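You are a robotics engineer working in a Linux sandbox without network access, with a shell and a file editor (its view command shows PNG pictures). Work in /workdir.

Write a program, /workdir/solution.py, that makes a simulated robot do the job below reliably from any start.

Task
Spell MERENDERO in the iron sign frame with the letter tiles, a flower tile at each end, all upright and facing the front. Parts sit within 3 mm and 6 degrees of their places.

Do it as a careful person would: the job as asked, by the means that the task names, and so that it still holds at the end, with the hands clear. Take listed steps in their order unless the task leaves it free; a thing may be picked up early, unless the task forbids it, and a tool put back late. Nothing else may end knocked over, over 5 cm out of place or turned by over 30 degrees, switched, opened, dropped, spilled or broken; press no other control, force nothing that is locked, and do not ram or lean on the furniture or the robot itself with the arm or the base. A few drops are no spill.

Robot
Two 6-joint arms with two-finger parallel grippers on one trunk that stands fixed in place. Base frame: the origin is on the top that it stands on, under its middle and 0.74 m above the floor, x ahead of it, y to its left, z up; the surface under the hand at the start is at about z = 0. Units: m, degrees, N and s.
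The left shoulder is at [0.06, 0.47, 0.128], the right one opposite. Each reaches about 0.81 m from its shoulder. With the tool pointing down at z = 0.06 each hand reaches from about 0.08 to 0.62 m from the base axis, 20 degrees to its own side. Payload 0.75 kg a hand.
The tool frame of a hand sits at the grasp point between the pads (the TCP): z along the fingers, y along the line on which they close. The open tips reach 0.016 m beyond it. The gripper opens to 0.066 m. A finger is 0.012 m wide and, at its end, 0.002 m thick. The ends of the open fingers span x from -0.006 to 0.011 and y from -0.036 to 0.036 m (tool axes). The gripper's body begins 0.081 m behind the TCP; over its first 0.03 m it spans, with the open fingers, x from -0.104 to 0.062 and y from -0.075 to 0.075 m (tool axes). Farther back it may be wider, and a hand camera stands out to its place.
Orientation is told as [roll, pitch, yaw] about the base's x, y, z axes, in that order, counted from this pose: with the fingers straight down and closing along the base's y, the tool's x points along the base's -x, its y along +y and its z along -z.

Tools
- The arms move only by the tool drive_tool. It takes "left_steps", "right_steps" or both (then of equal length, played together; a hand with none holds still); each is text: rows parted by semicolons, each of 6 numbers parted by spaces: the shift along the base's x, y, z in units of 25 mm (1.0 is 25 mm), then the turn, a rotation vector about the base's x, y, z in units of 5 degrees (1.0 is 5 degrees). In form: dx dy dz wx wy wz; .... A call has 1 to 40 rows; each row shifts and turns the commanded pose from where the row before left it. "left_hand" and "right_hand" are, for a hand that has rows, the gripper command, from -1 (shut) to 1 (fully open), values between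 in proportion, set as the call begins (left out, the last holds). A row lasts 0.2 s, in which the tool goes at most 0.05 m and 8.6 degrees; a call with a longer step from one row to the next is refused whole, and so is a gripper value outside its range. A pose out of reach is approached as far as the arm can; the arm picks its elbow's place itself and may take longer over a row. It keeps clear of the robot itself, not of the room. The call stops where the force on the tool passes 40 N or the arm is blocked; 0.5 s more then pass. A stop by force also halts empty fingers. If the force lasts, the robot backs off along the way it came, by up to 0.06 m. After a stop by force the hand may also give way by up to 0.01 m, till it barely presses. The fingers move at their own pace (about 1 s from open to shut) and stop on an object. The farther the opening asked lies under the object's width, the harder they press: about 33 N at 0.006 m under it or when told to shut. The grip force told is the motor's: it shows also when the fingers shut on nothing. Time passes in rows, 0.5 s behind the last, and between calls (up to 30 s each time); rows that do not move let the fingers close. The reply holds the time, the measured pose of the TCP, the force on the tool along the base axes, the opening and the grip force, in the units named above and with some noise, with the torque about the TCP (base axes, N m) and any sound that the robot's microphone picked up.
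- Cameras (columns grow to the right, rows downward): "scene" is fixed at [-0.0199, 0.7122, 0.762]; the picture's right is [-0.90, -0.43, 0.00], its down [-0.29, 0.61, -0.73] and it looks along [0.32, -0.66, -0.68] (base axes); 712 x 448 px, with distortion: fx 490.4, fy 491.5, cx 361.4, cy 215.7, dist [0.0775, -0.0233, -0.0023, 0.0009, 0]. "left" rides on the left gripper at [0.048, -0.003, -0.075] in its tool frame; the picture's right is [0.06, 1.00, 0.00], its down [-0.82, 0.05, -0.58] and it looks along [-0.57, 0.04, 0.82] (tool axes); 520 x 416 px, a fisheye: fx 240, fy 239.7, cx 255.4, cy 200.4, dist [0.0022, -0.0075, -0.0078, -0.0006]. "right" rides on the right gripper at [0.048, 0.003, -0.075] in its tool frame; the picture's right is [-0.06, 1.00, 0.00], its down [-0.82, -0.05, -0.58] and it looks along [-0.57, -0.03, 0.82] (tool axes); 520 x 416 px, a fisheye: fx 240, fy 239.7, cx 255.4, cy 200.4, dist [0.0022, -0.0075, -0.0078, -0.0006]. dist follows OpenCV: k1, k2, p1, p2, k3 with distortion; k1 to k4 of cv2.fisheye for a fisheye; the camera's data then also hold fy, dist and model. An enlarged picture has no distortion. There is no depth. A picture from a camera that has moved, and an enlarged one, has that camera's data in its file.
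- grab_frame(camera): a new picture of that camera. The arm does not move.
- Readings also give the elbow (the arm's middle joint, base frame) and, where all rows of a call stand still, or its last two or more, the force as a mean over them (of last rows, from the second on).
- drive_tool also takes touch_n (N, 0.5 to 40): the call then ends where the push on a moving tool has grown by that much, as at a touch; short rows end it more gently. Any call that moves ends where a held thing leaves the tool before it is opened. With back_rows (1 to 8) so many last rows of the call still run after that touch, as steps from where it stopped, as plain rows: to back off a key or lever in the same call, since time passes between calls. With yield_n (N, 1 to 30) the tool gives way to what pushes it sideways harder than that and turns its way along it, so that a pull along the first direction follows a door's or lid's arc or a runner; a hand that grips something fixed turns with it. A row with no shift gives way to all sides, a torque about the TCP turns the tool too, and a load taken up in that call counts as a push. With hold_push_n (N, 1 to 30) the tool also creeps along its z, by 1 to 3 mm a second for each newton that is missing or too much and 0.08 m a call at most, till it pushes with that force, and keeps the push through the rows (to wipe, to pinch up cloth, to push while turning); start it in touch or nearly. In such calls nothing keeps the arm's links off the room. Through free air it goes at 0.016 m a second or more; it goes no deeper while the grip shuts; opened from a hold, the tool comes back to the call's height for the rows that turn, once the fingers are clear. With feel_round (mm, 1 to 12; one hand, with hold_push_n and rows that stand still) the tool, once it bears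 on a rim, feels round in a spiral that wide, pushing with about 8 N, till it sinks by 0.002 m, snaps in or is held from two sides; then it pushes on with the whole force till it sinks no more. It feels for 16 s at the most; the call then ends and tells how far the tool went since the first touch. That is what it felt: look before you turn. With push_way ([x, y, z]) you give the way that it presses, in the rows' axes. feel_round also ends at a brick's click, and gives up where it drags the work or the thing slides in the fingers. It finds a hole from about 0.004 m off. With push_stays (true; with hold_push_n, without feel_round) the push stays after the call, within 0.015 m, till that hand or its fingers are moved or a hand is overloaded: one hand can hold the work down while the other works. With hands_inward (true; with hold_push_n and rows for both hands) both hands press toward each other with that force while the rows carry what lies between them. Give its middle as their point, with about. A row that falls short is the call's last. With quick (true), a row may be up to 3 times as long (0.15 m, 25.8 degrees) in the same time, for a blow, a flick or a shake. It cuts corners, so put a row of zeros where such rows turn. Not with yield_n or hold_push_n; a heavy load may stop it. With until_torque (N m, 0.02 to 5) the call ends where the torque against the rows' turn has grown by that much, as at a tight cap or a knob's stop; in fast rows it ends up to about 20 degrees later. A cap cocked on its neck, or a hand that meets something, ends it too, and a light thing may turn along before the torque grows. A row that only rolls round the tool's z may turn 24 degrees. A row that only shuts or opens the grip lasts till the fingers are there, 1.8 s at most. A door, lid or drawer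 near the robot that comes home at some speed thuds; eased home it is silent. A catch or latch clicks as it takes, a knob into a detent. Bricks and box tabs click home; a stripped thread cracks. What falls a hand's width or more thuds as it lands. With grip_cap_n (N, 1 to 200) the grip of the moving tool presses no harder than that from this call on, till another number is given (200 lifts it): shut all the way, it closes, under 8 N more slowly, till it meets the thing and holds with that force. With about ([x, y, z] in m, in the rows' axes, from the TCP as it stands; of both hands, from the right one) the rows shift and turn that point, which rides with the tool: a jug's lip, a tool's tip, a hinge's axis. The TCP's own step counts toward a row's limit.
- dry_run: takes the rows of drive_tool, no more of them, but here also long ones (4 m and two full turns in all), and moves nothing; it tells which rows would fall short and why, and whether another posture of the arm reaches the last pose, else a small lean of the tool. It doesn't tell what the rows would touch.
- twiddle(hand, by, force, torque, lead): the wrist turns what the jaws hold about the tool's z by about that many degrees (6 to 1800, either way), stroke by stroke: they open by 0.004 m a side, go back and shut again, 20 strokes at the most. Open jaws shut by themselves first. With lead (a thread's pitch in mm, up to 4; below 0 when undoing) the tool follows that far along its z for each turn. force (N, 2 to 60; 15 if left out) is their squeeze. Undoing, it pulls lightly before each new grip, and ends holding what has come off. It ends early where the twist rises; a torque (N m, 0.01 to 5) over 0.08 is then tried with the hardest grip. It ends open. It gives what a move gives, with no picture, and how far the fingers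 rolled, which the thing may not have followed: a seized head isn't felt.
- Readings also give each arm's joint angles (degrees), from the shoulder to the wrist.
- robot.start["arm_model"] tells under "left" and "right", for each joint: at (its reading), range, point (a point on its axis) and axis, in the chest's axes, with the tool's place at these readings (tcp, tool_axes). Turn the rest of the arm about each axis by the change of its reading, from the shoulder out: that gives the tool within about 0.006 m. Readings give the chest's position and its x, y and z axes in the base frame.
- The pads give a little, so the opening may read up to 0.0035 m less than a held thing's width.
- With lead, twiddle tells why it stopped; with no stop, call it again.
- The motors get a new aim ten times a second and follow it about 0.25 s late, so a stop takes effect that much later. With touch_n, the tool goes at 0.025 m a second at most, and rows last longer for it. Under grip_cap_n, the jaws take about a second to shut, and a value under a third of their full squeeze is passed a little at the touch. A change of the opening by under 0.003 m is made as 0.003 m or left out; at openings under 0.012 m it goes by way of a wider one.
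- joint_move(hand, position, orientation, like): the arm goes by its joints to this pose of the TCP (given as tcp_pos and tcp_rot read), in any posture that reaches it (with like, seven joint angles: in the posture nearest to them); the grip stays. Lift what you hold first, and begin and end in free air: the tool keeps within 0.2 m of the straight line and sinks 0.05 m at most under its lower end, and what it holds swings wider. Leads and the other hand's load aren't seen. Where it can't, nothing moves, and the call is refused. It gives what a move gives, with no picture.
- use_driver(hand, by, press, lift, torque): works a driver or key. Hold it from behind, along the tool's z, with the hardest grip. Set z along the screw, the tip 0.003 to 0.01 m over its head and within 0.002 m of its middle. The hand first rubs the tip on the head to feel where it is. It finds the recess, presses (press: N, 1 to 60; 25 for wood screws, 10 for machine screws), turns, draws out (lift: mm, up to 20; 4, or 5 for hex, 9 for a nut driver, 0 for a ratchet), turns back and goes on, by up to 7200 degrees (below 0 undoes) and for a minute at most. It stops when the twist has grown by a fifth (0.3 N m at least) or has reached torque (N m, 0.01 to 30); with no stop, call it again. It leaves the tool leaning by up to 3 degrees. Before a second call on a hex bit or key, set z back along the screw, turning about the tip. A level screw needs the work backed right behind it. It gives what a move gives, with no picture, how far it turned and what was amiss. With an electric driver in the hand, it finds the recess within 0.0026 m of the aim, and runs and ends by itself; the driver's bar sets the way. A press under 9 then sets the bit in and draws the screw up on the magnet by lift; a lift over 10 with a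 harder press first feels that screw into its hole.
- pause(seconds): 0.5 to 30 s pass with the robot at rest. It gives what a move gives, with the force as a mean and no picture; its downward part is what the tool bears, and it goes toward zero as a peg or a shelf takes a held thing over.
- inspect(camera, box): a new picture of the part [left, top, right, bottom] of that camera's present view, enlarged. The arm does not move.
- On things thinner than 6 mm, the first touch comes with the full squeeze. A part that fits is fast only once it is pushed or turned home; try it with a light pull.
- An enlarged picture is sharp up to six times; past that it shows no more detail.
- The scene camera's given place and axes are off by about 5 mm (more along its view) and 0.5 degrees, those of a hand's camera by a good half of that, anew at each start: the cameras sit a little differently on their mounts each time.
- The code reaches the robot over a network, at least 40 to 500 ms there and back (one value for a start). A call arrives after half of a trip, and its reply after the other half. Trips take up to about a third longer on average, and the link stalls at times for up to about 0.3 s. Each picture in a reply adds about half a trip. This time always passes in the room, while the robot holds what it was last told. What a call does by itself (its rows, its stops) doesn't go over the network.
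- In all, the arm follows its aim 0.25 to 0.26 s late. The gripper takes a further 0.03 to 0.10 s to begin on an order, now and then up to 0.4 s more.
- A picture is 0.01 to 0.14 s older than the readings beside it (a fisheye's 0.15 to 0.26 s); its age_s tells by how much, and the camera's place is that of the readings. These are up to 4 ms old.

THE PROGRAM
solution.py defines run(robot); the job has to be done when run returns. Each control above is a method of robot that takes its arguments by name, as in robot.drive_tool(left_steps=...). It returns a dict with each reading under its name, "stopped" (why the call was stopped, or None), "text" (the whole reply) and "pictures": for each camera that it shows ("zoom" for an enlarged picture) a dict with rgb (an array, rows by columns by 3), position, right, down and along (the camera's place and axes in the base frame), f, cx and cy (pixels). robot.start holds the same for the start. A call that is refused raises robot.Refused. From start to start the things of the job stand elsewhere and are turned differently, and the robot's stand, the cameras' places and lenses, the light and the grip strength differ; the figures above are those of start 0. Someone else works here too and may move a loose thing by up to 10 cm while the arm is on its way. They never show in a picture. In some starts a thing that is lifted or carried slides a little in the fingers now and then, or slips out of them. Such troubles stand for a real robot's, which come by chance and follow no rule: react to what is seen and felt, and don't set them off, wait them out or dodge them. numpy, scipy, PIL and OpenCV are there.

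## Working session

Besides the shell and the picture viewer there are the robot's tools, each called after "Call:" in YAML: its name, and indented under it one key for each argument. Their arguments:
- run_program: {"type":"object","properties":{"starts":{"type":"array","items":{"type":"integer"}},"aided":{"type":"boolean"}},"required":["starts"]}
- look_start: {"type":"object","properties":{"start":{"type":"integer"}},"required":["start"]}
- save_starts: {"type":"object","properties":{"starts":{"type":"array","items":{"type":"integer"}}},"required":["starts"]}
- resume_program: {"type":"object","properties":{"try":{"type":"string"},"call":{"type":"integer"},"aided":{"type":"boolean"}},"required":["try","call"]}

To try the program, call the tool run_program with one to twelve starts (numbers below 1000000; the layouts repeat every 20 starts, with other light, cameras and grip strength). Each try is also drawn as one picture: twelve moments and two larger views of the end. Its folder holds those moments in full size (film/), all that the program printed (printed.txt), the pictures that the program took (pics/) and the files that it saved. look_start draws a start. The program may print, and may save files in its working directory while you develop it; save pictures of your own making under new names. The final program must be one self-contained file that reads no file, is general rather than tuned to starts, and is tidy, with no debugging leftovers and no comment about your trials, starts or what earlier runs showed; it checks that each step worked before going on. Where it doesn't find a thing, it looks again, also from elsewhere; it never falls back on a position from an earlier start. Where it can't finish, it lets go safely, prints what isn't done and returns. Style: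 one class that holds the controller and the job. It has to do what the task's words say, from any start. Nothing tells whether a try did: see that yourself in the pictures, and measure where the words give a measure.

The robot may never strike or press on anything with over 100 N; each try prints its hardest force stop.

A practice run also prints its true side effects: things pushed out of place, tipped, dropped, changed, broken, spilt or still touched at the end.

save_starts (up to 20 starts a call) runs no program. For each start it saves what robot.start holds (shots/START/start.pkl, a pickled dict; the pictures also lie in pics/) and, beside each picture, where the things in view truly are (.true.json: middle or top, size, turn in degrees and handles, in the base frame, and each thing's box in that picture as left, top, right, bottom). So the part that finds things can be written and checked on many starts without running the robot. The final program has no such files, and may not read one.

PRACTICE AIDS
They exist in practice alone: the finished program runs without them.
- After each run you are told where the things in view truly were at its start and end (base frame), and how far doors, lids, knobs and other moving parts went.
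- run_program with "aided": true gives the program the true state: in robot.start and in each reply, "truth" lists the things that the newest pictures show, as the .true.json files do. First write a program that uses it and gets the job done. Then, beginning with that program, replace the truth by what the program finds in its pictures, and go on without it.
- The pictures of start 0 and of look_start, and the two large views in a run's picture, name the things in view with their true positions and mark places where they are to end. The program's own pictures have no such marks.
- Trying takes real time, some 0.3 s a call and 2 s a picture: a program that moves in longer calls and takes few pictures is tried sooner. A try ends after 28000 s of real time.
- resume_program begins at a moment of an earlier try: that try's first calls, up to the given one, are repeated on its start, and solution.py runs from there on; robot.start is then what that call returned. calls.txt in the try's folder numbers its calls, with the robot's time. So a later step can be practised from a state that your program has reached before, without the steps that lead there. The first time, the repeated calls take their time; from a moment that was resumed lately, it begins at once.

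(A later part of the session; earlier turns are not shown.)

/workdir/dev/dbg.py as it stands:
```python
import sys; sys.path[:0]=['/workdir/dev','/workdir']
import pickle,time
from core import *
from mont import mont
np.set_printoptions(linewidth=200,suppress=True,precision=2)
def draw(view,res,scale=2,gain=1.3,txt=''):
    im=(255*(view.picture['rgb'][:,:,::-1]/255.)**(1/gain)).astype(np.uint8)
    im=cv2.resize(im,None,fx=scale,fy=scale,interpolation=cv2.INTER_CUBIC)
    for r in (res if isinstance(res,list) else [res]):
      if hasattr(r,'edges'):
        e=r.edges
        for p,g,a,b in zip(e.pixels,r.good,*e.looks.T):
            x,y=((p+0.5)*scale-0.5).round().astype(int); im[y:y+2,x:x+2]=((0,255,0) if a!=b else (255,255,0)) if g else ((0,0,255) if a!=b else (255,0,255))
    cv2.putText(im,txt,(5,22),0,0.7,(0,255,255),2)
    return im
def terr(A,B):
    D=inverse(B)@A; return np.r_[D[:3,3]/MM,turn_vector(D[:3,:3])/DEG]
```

```bash
cd /workdir; ls; ls dev; wc -l dev/core.py; cat solution.py; cat dev/devrun.py
```

```text
__pycache__
dev
mont.py
pics
runs
shots
solution.py
start0
tab.py
__pycache__
core.py
core_bak1.py
core_bak2.py
core_bak3.py
core_bak4.py
core_bak5.py
dbg.py
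devrun.py
e10.py
e11.py
e12.py
e6.py
e7.py
e8.py
e9.py
ed.py
edit1.py
edit2.py
edit3.py
edit4.py
edit5.py
ffit.py
find.py
fit.py
geo.pkl
geo1.pkl
kin.py
lag.py
lib.py
lines.py
nt.sh
redo.py
rfit.py
show.py
snap.py
t1.py
t10.py
t11.py
t12.py
t13.py
t14.py
t15.py
t16.py
t17.py
t18.py
t19.py
t2.py
t20.py
t21.py
t22.py
t23.py
t24.py
t25.py
t26.py
t27.py
t28.py
t29.py
t3.py
t30.py
t31.py
t32.py
t4.py
t5.py
t6.py
t7.py
unseen.py
1822 dev/core.py
import sys; sys.path.insert(0,'/workdir/dev')
from devrun import *
def run(robot):
    R=Rec(robot); S=Drop(R); S.every=1; S.limit=4; out=sys.stdout; sys.stdout=open('notes.txt','w',buffering=1)
    try: S.run()
    except SystemExit: pass
    except Exception as e: traceback.print_exc(file=sys.stdout); print(repr(e),file=out)
    finally: R.save(); sys.stdout=out
    print(''.join(l for l in open('notes.txt') if l.startswith(('Setback','The sign','Not done','While'))))
import sys; sys.path[:0]=['/workdir/dev','/workdir']
from dbg import *
import core, traceback, copy
class Rec:
    def __init__(s,robot): s.r=robot; s.start=robot.start; s.Refused=robot.Refused; s.log=[('start',{},robot.start)]; s.truth=robot.start.get('truth')
    def __getattr__(s,name):
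        def f(**k):
            r=getattr(s.r,name)(**k); s.log.append((name,k,{a:b for a,b in r.items() if a!='pictures'})); s.truth=r.get('truth',s.truth); return r
        return f
    def save(s): pickle.dump(s.log,open('log.pkl','wb'))
class Dbg(SignSetter):
    n=0
    def fit(s,view,group):
        s.res=super().fit(view,group); s.res.group=group; return s.res
    def observe(s,view):
        d={k:v for k,v in vars(s).items() if k not in('robot','res')}
        pickle.dump((d,view.picture,view.eye,view.lens,view.table,getattr(s.robot,'truth',None)),open('snap%03d.pkl'%s.n,'wb'))
        super().observe(view); r=s.res
        txt='%d c%d '%(s.n,len(s.robot.log)-1)+' '.join('%s%.1f'%(t.kind[0],f) for t,f,c in zip(r.group,r.found,r.counts) if c>=10)+' X'*sum(t.seen is False for t in s.things())
        cv2.imwrite('ov%03d.jpg'%s.n,draw(view,r,txt=txt)); s.n+=1
        return view
    def note(s,*w):
        print('c%d/%d'%(len(s.robot.log)-1,s.n-1),*w,s.truthinfo() if w[0] in('hover','seated','stood','identify') else '')
    def truthinfo(s):
        T=s.robot.truth
        if not T or not hasattr(s,'cur'): return ''
        p=s.pose(s.cur)[:3,3]; ts=[t for t in T if 'tile' in t['name']]
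        if not ts: return ''
        t=min(ts,key=lambda t:np.linalg.norm(t['centre']-p))
        f=[x for x in T if 'frame' in x['name']]
        rel=''
        if f:
            F=rigid(list(f[0]['centre'][:2])+[0],about(2,f[0]['yaw']*DEG)); E=inverse(s.pose(s.frame))@s.pose(s.cur)
            rel='rel %s esttilt %s'%((carry(inverse(F),t['centre'])-E[:3,3])/MM,np.degrees(E[:2,2]))
        return 'TRUE-est %s tilt %s %s'%((t['centre']-p)@s.pose(s.frame)[:3,:3]/MM,t['tilt'],rel)
    def plan(s,tile):
        s.cur=tile; t=time.time(); r=super().plan(tile); print('plan %.1fs'%(time.time()-t)); return r
    def identify(s,tile):
        s.cur=tile; super().identify(tile)
    def drive(s,arm,rows,opening=None):
        try: super().drive(arm,rows,opening)
        except Setback: print('STOP',s.robot.log[-1][2]['stopped']); raise
class Drop(Dbg):
    """drops some tiles on their way, to exercise the recovery"""
    every=3; first=1; limit=99
    def __init__(s,robot):
        super().__init__(robot); s.picks=0; s.rng=np.random.default_rng(int(abs(robot.start['left_tcp_pos'][0])*1e4)+SEED); s.due=False
    def pick(s,arm,tile,grasp):
        fresh=tile.parent is not None and tile.parent.kind=='rack'
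        if fresh:
            s.picks+=1
            if s.picks>s.limit: raise SystemExit
        super().pick(arm,tile,grasp)
        s.due=fresh and (s.picks-s.first)%s.every==0
    def follow(s,arm,path,opening=None,free=True):
        if s.due and arm.held:
            s.due=False; k=int(s.rng.uniform(0,1)*len(path))+1
            super().follow(arm,path[:k],opening,free)
            print('DROP',arm.held.letter,'at',s.pose(arm.held)[:3,3].round(3))
            s.robot.drive_tool(**{arm.name+'_steps':'0 0 0 0 0 0',arm.name+'_hand':0.3 if arm.width>.02 else -0.6})
            s.robot.drive_tool(**{arm.name+'_steps':'0 0 0 0 0 0',arm.name+'_hand':-1})
            s.drive(arm,[np.zeros(6)])
        super().follow(arm,path,opening,free)
    def white_spots(s,views):
        r=super().white_spots(views)
        for k,v in enumerate(views): cv2.imwrite('ws%03d_%d.jpg'%(s.n,k),v.picture['rgb'][...,::-1])
        for t in s.robot.truth or []:
            if 'tile' in t['name'] and min([np.linalg.norm(s.pose(x)[:3,3]-t['centre']) for x in s.tiles])>.02: print('   TRUE stray',t['centre'],t['tilt'],t['yaw'])
        return r
SEED=0
```

```bash
cd /workdir; sed -n 1,480p dev/core.py
```

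```text
"""Spells MERENDERO, between two flower tiles, in the iron sign frame.

The arms read their own pose only roughly, so the job is steered by sight: edge
models of the frame, racks, tiles and fingers are fitted to every picture, and one
Kalman filter holds the poses of all things together with the errors of the arms
and cameras. Units are metres and radians.
"""
from collections import Counter
from itertools import islice, product
from types import SimpleNamespace as Record

import cv2
import numpy as np
from scipy.linalg import block_diag
from scipy import ndimage
from scipy.optimize import least_squares, linear_sum_assignment
from scipy.spatial import ConvexHull
from scipy.spatial.distance import cdist
from scipy.spatial.transform import Rotation

SIGN = "*MERENDERO*"
DEG = np.pi / 180
MM = 0.001

# Tiles, frame and racks share one convention: x in reading direction, front at -y, z up.
TILE = np.array([35, 8, 75]) * MM
FOOT = np.array([0, 0, -TILE[2] / 2])
CORNERS = np.array(list(product((-0.5, 0.5), repeat=3))) * TILE
PITCH = 40 * MM
SLOT_FLOOR = 28 * MM
RACK_SIZE = np.array([164, 133, 17]) * MM
FRAME_SIZE = np.array([468, 80, 22]) * MM
RACK_PLACES = [(x * MM, y * MM, 41.5 * MM) for y in (-50, 50) for x in (-52, 0, 52)]

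# Log brightness and two log colour ratios against the table top: means, then spreads.
LOOKS = {
    "table": (0.0, 0.0, 0.0, 0.25, 0.035, 0.045),
    "base": (-0.2, 0.39, 0.07, 0.3, 0.06, 0.08),
    "rack": (0.25, 0.24, 0.07, 0.3, 0.04, 0.06),
    "tile": (0.4, 0.12, -0.14, 0.25, 0.045, 0.06),
    "dark": (-1.1, 0.11, -0.2, 0.42, 0.09, 0.09),
}
BLUE_PRINT = (-0.6, -0.18, -0.75, 0.25, 0.15, 0.14)
TABLE, BASE, RACK, WHITE, DARK, UNKNOWN = range(6)

CELL = 5 * MM
TABLE_GRID = np.moveaxis(np.mgrid[-0.03:0.7:CELL, -0.7:0.7:CELL, 0:1][..., 0], 0, -1)

CRUISE = 0.14  # height above which the hand and its load travel
HOVER = 51 * MM  # lift, from its seat, at which a tile is just clear of the slot's mouth
ENTERED = 37 * MM  # lift below which a tile must be inside the slot
LEAD_IN = 1.3 * MM  # the mouth is bevelled at the front only, so tiles enter this far forward
FEELING = np.array([(0, 0), (0, 0), (0, 1), (-2, 0), (2, 0), (0, -1), (-3.5, 0.5), (3.5, 0.5)]) * MM  # aims, try by try
PRESS = 5 * MM  # how far below a tile's top the soft arm aims, to drag it
AJAR = 10 * MM  # how much the fingers open to leave a tile among its neighbours
REACH = 0.595  # farthest distance of the wrist from the shoulder
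UPPER_ARM, FOREARM, HAND = 0.3059, 0.3, 0.1997
ELBOW_SET = 11.22 * DEG
JOINT_RANGE = np.array([[-120, -70, 30, -100, 8, -171], [120, 66, 165, 100, 122, 171]]) * DEG
FULL_OPENING = 66 * MM
PINCH = np.array([3.4, 0, 16]) * MM  # middle of the fingertips, in the tool's axes


# ---------------------------------------------------------------- poses

def rigid(position=(0, 0, 0), rotation=np.eye(3)):
    pose = np.eye(4)
    pose[:3, :3], pose[:3, 3] = rotation, position
    return pose


def turn(vector):
    return cv2.Rodrigues(np.asarray(vector, float))[0]


def turn_vector(rotation):
    return Rotation.from_matrix(rotation).as_rotvec()


def about(axis, angle):
    """Rotation about the x (0), y (1) or z (2) axis."""
    return turn(np.eye(3)[axis] * angle)


def nudge(twist):
    return rigid(twist[:3], turn(twist[3:]))


def inverse(pose):
    return rigid(-pose[:3, 3] @ pose[:3, :3], pose[:3, :3].T)


def adjoint(pose):
    """Takes a twist in a pose's own axes to the axes in which the pose is given."""
    rotation = pose[:3, :3]
    return np.block([[rotation, np.cross(pose[:3, 3], rotation.T).T], [np.zeros((3, 3)), rotation]])


def carry(pose, points):
    return np.asarray(points) @ pose[:3, :3].T + pose[:3, 3]


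def raised(pose, height):
    return rigid((0, 0, height)) @ pose


def eased(poses, speed):
    """Poses one row apart along a way through some poses, with a gentle start and end."""
    turns = [turn_vector(a[:3, :3].T @ b[:3, :3]) for a, b in zip(poses, poses[1:])]
    shifts = np.diff([pose[:3, 3] for pose in poses], axis=0)
    marks = np.cumsum(np.r_[0, np.maximum(np.linalg.norm(shifts, axis=1), 0.3 * np.linalg.norm(turns, axis=1)) + 1e-9])
    count = int(marks[-1] / (0.2 * speed)) + 2
    paces = np.minimum(np.minimum(np.arange(count) + 1.5, count - np.arange(count)), 3)
    way = []
    for mark in np.interp(np.cumsum(paces) / paces.sum() * marks[-1], marks, np.arange(len(poses))):
        k = min(int(mark), len(turns) - 1)
        way.append(rigid(poses[k][:3, 3] + (mark - k) * shifts[k], poses[k][:3, :3] @ turn((mark - k) * turns[k])))
    return way


def unit(vectors):
    return vectors / (np.linalg.norm(vectors, axis=-1, keepdims=True) + 1e-12)


def spread(shift, angle):
    """Six standard deviations from millimetres and degrees, each one value or three."""
    return np.r_[np.ones(3) * shift * MM, np.ones(3) * angle * DEG]


HALF_TURN = rigid(rotation=about(2, np.pi))
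UPENDED = rigid(rotation=about(1, np.pi))

# Doubts about a thing's pose.
ON_TABLE = spread((18, 18, 0.2), (0.05, 0.05, 4))
IN_SLOT = spread((0.5, 0.5, 0.3), (0.8, 0.3, 0.8))
STRAY = spread(2, 4)
IN_RACK = spread((0.5, 0.5, 0.1), (0.7, 0.3, 0.7))


def levelled(pose):
    """The nearest pose at which a tile lies or stands on the table."""
    axis = np.abs(pose[2, :3]).argmax()
    righting = np.cross(pose[:3, axis], (0, 0, np.sign(pose[2, axis])))
    rotation = turn(unit(righting) * np.arcsin(np.linalg.norm(righting))) @ pose[:3, :3]
    return rigid(np.r_[pose[:2, 3], TILE[axis] / 2], rotation)


def on_table(pose):
    """Doubts about a tile that has been put on the table at this pose."""
    upright = np.abs(pose[2, :3])
    return spread(1.5 - 1.4 * upright, 0.2 + 1.5 * upright)


# ---------------------------------------------------------------- arm geometry

WOBBLE = spread(1, 0.2)  # the part of a hand's pose error that no calibration explains


# A joint stops short of its aim by a weighted sum of lag_terms; first guesses of the weights.
LAG = np.array([[0, 0, 0.15, 0], [0, -1.25, 0.2, 0.7], [0, -0.5, 0.25, 0],
                [0, -0.3, 0.15, 0], [0, -0.6, 0.18, 0], [0, 0, 0.17, 0]]) * DEG
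LAG_SPREAD = np.outer([0.4, 1, 1, 0.6, 0.6, 0.5], [0.15, 0.4, 0.12, 0.15]) * DEG
JITTER = 0.7 * MM  # scatter of the wrist round its aim


def lag_terms(levers, heading):
    return np.c_[np.ones(6), levers, heading, heading * np.abs(levers)]


def wobble_kept(change):
    """The share of that error which is still the same after the joints have changed by so much."""
    return np.exp(-np.linalg.norm(change) / (40 * DEG) - 0.002)


def read_pose(reply, name):
    angles = Rotation.from_euler("xyz", reply[name + "_tcp_rot"], degrees=True)
    return rigid(reply[name + "_tcp_pos"], angles.as_matrix() * (-1, 1, -1))


def link_poses(shoulder, q):
    """Poses of the upper arm, the forearm and the tool; the links run along their z."""
    upper = rigid(shoulder, about(2, q[0]) @ about(1, q[1] + ELBOW_SET))
    fore = upper @ rigid((0, 0, UPPER_ARM), about(1, q[2] - ELBOW_SET))
    wrist = fore @ rigid((0, 0, FOREARM), about(2, q[3]) @ about(1, q[4]) @ about(2, q[5]))
    return upper, fore, wrist @ rigid((0, 0, HAND))


def tool_pose(shoulder, q):
    return link_poses(shoulder, q)[2]


def joint_angles(shoulder, tool):
    """Elbow-up joint angles for a tool pose; the arm is straight where it falls short."""
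    wrist = tool[:3, 3] - HAND * tool[:3, 2] - shoulder
    span = min(np.linalg.norm(wrist), UPPER_ARM + FOREARM - 1e-6)
    waist = np.arctan2(wrist[1], wrist[0])
    lean = np.arctan2(np.hypot(*wrist[:2]), wrist[2]) - np.arccos(
        np.clip((UPPER_ARM ** 2 + span ** 2 - FOREARM ** 2) / (2 * UPPER_ARM * span), -1, 1))
    bend = np.arccos(np.clip((span ** 2 - UPPER_ARM ** 2 - FOREARM ** 2) / (2 * UPPER_ARM * FOREARM), -1, 1))
    rest = (about(2, waist) @ about(1, lean + bend)).T @ tool[:3, :3]
    return np.array([waist, lean - ELBOW_SET, bend + ELBOW_SET, np.arctan2(rest[1, 2], rest[0, 2]),
                     np.arccos(np.clip(rest[2, 2], -1, 1)), np.arctan2(rest[2, 1], -rest[2, 0])])


def joint_twists(shoulder, q):
    """The twist about the base's origin that each joint gives the tool, one to a column."""
    upper, fore, tool = link_poses(shoulder, q)
    wrist = carry(tool, (0, 0, -HAND))
    axes = np.array([(0, 0, 1), upper[:3, 1], fore[:3, 1], fore[:3, 2],
                     fore[:3, :3] @ about(2, q[3])[:, 1], tool[:3, 2]])
    return np.c_[np.cross([shoulder, shoulder, fore[:3, 3], wrist, wrist, wrist], axes), axes].T


def rows_between(shoulder, first, last):
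    """Rows for drive_tool that take the command from one set of joint angles to another."""
    a, b = tool_pose(shoulder, first), tool_pose(shoulder, last)
    row = np.r_[(b[:3, 3] - a[:3, 3]) / 0.025, turn_vector(b[:3, :3] @ a[:3, :3].T) / (5 * DEG)]
    if np.linalg.norm(row[:3]) < 1.95 and np.linalg.norm(row[3:]) < 1.68:
        return [row]
    return rows_between(shoulder, first, (first + last) / 2) + rows_between(shoulder, (first + last) / 2, last)


def arm_balls(shoulder, q):
    """Centres and radii of balls that enclose an arm and its load."""
    upper, fore, tool = link_poses(shoulder, q)
    along = np.outer(np.linspace(0, 0.3, 6), (0, 0, 1))
    hand = [(0, 0, -0.16), (-0.025, 0, -0.1), (0, 0, -0.03), (0, 0, 0.04)]
    return np.vstack([carry(upper, along), carry(fore, along), carry(tool, hand)]), np.r_[[0.06] * 13, 0.11, 0.06, 0.05]


def gravity_levers(shoulder, q):
    """Measures, up to about 1, of the weight that each joint bears."""
    _, fore, tool = link_poses(shoulder, q)
    places = [fore[:3, 3], carry(fore, (0, 0, FOREARM / 2)), carry(tool, (-0.015, 0, -0.6 * HAND))]
    borne = np.array([[0, 0.8, 0, 0, 0, 0], [0, 0.8, 1.6, 0, 0, 0], [0, 1, 2, 12, 12, 12]])
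    wrenches = np.c_[np.tile((0, 0, -1), (3, 1)), np.cross(places, (0, 0, -1))]
    return (wrenches @ joint_twists(shoulder, q) * borne).sum(0)


# ---------------------------------------------------------------- shapes

def block(x, y, z):
    return [(a, b, c) for a in x for b in y for c in z]


def solid(corners, look, rounding=0.0, edges=True, top=1.0, side=0.7):
    """A convex body from corners in millimetres, with points along its edges.

    top and side are the expected brightness of its upward and its upright faces.
    """
    corners = np.array(corners, float) * MM
    hull = ConvexHull(corners)
    lines = []
    for a, neighbours in enumerate(hull.neighbors):
        for k, b in enumerate(neighbours):
            normals = hull.equations[[a, b], :3]
            if edges and b > a and normals[0] @ normals[1] < 0.995:
                start, end = corners[np.delete(hull.simplices[a], k)]
                count = max(1, int(np.linalg.norm(end - start) / MM) - 1)
                along = (np.arange(count)[:, None] + 1) / (count + 1)
                rest = np.r_[unit(end - start), normals.ravel(), rounding * MM, len(lines)]
                lines.append(np.c_[start + along * (end - start), np.tile(rest, (count, 1))])
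    planes = np.unique(hull.equations.round(6), axis=0)
    return Record(planes=planes, lines=lines, look=look, shade=(top, side), corners=corners)


def shape(*solids):
    """Solids packed for ray casting. A row of `rim` holds a point on an edge, the edge's
    direction, the normals of its two faces, its rounding and its number."""
    planes = np.tile([0, 0, 0, -1.0], (len(solids), 20, 1))
    for packed, body in zip(planes, solids):
        packed[:len(body.planes)] = body.planes
    lines = [line for body in solids for line in body.lines]
    rim = np.vstack([np.c_[line[:, :-1], np.full(len(line), k)] for k, line in enumerate(lines)] or [np.zeros((0, 14))])
    bounds = np.array([(body.corners.min(0), body.corners.max(0)) for body in solids])
    return Record(planes=planes, faces=[len(body.planes) for body in solids], rim=rim, bounds=bounds,
                  corners=[body.corners for body in solids],
                  looks=[body.look for body in solids], shades=[body.shade for body in solids])


def frame_shape():
    solids = [solid(block((-233.3, 233.3), (-39.3, 39.3), (0, 22)), BASE, 3.5, side=0.85),
              solid(block((-222, 222), (-11.8, 11.8), (22, 28)), DARK, 1.5, top=0.7),
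              solid(block((-220, 220), (-4.6, 4.6), (27, 28.1)), DARK, edges=False, top=0.35),
              solid(block((-222, 222), (4.6, 7.6), (28, 72)), DARK, 1),
              solid(block((-222, 222), (-7.6, -4.6), (28, 31.3)), DARK, top=0.7)]
    for x in (np.arange(len(SIGN) + 1) - len(SIGN) / 2) * PITCH / MM:
        rib = block((x - 2, x + 2), (-4.6, 4.6), (28, 67)) + block([x], (-4.6, 4.6), [70])
        flange = block((x - 4.5, x + 4.5), (-7.6, -4.6), (30, 67)) + block((x - 4.5, x + 4.5), [-7.6], [70.2])
        solids += [solid(rib, DARK), solid(flange, DARK)]
    return shape(*solids)


def tile_shape():
    """A tile; the borders of the blue bands on its front count as edges 12 to 15, looking into the bands."""
    form = shape(solid(CORNERS / MM, WHITE, 1.1, side=0.8))
    for line, (z, way) in enumerate(((33.7, -1), (26.9, 1), (-26.9, -1), (-33.7, 1)), 12):
        border = [(x * MM, -TILE[1] / 2, z * MM, 1, 0, 0, 0, -1, 0, 0, 1, way, 0, line) for x in range(-15, 16)]
        form.rim = np.vstack([form.rim, border])
    return form


def finger_shape(side):
    """A finger whose pad lies at y = 0; only its front part has a known outline."""
    waist = block((-14.8, 15.1), (3.6, 18.2), [-20])
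    front = block((-1.8, 8.6), [0], [16]) + waist
    back = waist + block((-23, 20), (5.5, 29), [-41]) + block((-30, 23), (7, 29), (-50, -72))
    parts = [solid(np.array(front) * (1, side, 1), DARK, side=1.0),
             solid(np.array(back) * (1, side, 1), UNKNOWN, edges=False)]
    parts[0].lines = [line for line in parts[0].lines if line[:, 2].max() > -15 * MM]
    return shape(*parts)


def bulk(*blocks):
    """Bodies that hide things, but whose outline is not used."""
    return shape(*[solid(block(*sides), UNKNOWN, edges=False) for sides in blocks])


SHAPES = {
    "frame": frame_shape(),
    "rack": shape(solid(block(*np.outer(RACK_SIZE / MM, (-0.5, 0.5)) + [[0], [0], [RACK_SIZE[2] / MM / 2]]), RACK, 1)),
    "tile": tile_shape(),
    "table": shape(solid(block((-60, 680), (-720, 720), (-20, 0)), TABLE, edges=False)),
    "finger+": finger_shape(1),
    "finger-": finger_shape(-1),
    "hand": bulk(((-30, 30), (-76, 76), (-100, -72)), ((38, 61), (-12, 12), (-94, -71)),
                 ((-118, -55), (-27, 27), (-145, -90)), ((-55, 35), (-35, 35), (-225, -100))),
    "link": bulk(((-35, 35), (-40, 40), (-20, 325))),
    "foot": bulk(((-105, 105), (-105, 105), (0, 25)), ((-65, 65), (-65, 65), (0, 160))),
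    "mast": bulk(((-50, 50), (-50, 50), (0, 70)), ((-60, 25), (-25, 25), (0, 900))),
}


FRAME_BOXES = np.array([[(-234, -40, 0), (234, 40, 22)], [(-222, -12, 22), (222, 12, 28)],
                        [(-222, -7.6, 28), (222, 7.6, 72)]]) * MM


def skin(kind, spacing):
    """Points spread over the faces of a shape."""
    points = []
    for corners in SHAPES[kind].corners:
        for a, b, c in corners[ConvexHull(corners).simplices]:
            shares = np.linspace(0, 1, int(max(np.linalg.norm([a - b, b - c, c - a], axis=1)) / spacing) + 2)
            points += [a + u * (b - a) + v * (c - a) for u in shares for v in shares if u + v < 1.001]
    points = np.array(points)
    return points[np.unique(np.round(points / spacing), axis=0, return_index=True)[1]]


SKINS = {"hand": skin("hand", 12 * MM), "finger+": skin("finger+", 4 * MM), "finger-": skin("finger-", 4 * MM),
         "tile": skin("tile", 6 * MM)}


def hand_points(opening):
    """Points on the gripper, and the room that each of them should be left."""
    points = np.vstack([SKINS["hand"], SKINS["finger+"] + (0, opening / 2, 0), SKINS["finger-"] - (0, opening / 2, 0)])
    return points, np.interp(points[:, 2], (-0.08, -0.03, 0.016), (8 * MM, 2 * MM, 0))


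def gaps(boxes, points):
    """Each point's distance, along the nearest face's normal, from the nearest of some boxes."""
    poses, halves = boxes
    local = (points - poses[:, None, :3, 3]) @ poses[:, :3, :3]
    return (np.abs(local) - halves[:, None]).max(2).min(0)


def rim_points(kind, pose, origin, focal, owner):
    """Points, some pixels apart, on the edges that a shape turns toward a camera."""
    rim = SHAPES[kind].rim
    rays = rim[:, :3] - carry(inverse(pose), origin)
    distances = np.linalg.norm(rays, axis=1)
    sides = np.cross(unit(rays), rim[:, 3:6])
    facing = np.c_[(rays * rim[:, 6:9]).sum(1), (rays * rim[:, 9:12]).sum(1)] < 0
    lengths = np.linalg.norm(sides, axis=1) * MM * focal / distances
    outward = rim[:, 6:9] + rim[:, 9:12]
    sides = unit(sides) * np.sign((sides * outward).sum(1))[:, None]
    points = rim[:, :3] + rim[:, 12:13] * (np.where(facing.all(1)[:, None], unit(outward), sides) - outward)
    crosswise = (kind == "frame") & (np.abs(rim[:, 3]) < 0.5)
    narrow = (kind == "tile") & (np.abs(rim[:, 4]) > 0.5)
    rotation = pose[:3, :3].T
    edges = Record(points=carry(pose, points), rays=unit(rays) @ rotation, distances=distances,
                   sides=sides @ rotation, directions=rim[:, 3:6] @ rotation, owners=np.full(len(rim), owner),
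                   lines=rim[:, 13].astype(int) + 1000 * owner, narrow=narrow,
                   printed=(kind == "tile") & (rim[:, 13] >= 12),
                   ends=crosswise & (np.abs(rim[:, 0]) > 0.23) | (kind == "tile") & (np.abs(rim[:, 3]) > 0.5),
                   repeated=crosswise & (np.abs(rim[:, 0]) < 0.21))
    steps = np.where(narrow, 2, 1) * lengths
    return subset(edges, facing.any(1) & (np.diff(np.cumsum(steps) // 5, prepend=0) > 0))


def subset(columns, chosen):
    return Record(**{name: column[chosen] for name, column in vars(columns).items()})


def joined(parts):
    return Record(**{name: np.concatenate([vars(part)[name] for part in parts]) for name in vars(parts[0])})


def cast_rays(scene, origin, rays):
    """Distance, solid (-1 for none) and face normal at which each ray first hits."""
    depth, body, normal = np.full(len(rays), np.inf), np.full(len(rays), -1), np.zeros((len(rays), 3))
    offsets = scene.centres - origin
    ahead = rays @ offsets.T
    near = (offsets ** 2).sum(1) - np.maximum(ahead, 0) ** 2 < scene.radii ** 2
    for k in np.flatnonzero(near.any(0)):
        planes, which = scene.planes[k], np.flatnonzero(near[:, k])
        slope = rays[which] @ planes[:, :3].T
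        reach = -(planes[:, :3] @ origin + planes[:, 3]) / np.where(np.abs(slope) < 1e-12, 1e-12, slope)
        entries = np.where(slope < 0, reach, -np.inf)
        entry = entries.max(1)
        hit = (entry > 0) & (entry < np.where(slope < 0, np.inf, reach).min(1)) & (entry < depth[which])
        depth[which[hit]], body[which[hit]] = entry[hit], k
        normal[which[hit]] = planes[entries[hit].argmax(1), :3]
    return depth, body, normal


# ---------------------------------------------------------------- grasps

def new_grasp(closing, approach, pinch, cost):
    """A pose of the tool in a tile's axes; the fingertips meet at pinch."""
    rotation = np.c_[np.cross(closing, approach), closing, approach]
    width = abs(closing @ TILE)
    return Record(tool=rigid(np.array(pinch) * MM - rotation @ PINCH, rotation), width=width, cost=cost,
                  by_faces=width < 0.02, opening=min(width + 34 * MM, 58 * MM))


def seat(slot, lift=0.0):
    """A tile's pose in a slot, in the frame's axes."""
    return rigid(((slot - (len(SIGN) - 1) / 2) * PITCH, 0, SLOT_FLOOR + TILE[2] / 2 + lift))


def all_grasps():
    """Tiles are held by their faces; grasps by the edges reach farther and turn fallen tiles."""
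    grasps = []
    for side in (1, -1):
        closing = np.array([0, side, 0])
        for lean in (-10, 0, 10, 20, 30, 40, 55, 65):
            approach = turn(-closing * lean * DEG) @ (0, 0, -1)
            grasps.append(new_grasp(closing, approach, (0, 0, 13), ((lean - 8) / 25) ** 2))
        closing = np.array([side, 0, 0])
        for lean in range(-165, 181, 15):
            approach = about(0, lean * DEG) @ (0, 0, -1)
            depth = np.sign(approach[1].round(3)) * max(3 - 5.2 * abs(approach[2]), -0.5)
            for height in ([0] if abs(lean) == 90 else [-28 * np.sign(approach[2])]):
                grasps.append(new_grasp(closing, approach, (0, depth, height), 4 + abs(approach[2])))
    return grasps


GRASPS = all_grasps()
RELAY = 4  # cost of resting a tile on the table to change the arm or the grasp


# ---------------------------------------------------------------- pictures

def camera_pose(picture):
    axes = np.c_[picture["right"], picture["down"], picture["along"]]
    return rigid(picture["position"], Rotation.from_matrix(axes).as_matrix())


def project(picture, points):
    """Pixels of points given in the camera's axes."""
    x, y, z = np.moveaxis(points, -1, 0)
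    if picture.get("model") == "fisheye":
        radius = np.hypot(x, y) + 1e-12
        angle = np.arctan2(radius, z)
        scale = angle * np.polyval([*picture["dist"][::-1], 1], np.minimum(angle, 1.4) ** 2) / radius
        u, v = x * scale, y * scale
    else:
        u, v = x / np.maximum(z, 1e-4), y / np.maximum(z, 1e-4)
        if picture.get("dist") is not None:
            k1, k2, p1, p2, k3 = picture["dist"]
            r2 = np.minimum(u * u + v * v, 1.5)
            gain = np.polyval([k3, k2, k1, 1], r2)
            u, v = (u * gain + 2 * p1 * u * v + p2 * (r2 + 2 * u * u),
                    v * gain + p1 * (r2 + 2 * v * v) + 2 * p2 * u * v)
    return np.stack([picture["cx"] + picture["f"] * u, picture["cy"] + picture.get("fy", picture["f"]) * v], -1)


def in_picture(picture, pixels, border=3):
    height, width = picture["rgb"].shape[:2]
    inside = ((pixels > border) & (pixels < (width - 1 - border, height - 1 - border))).all(-1)
```

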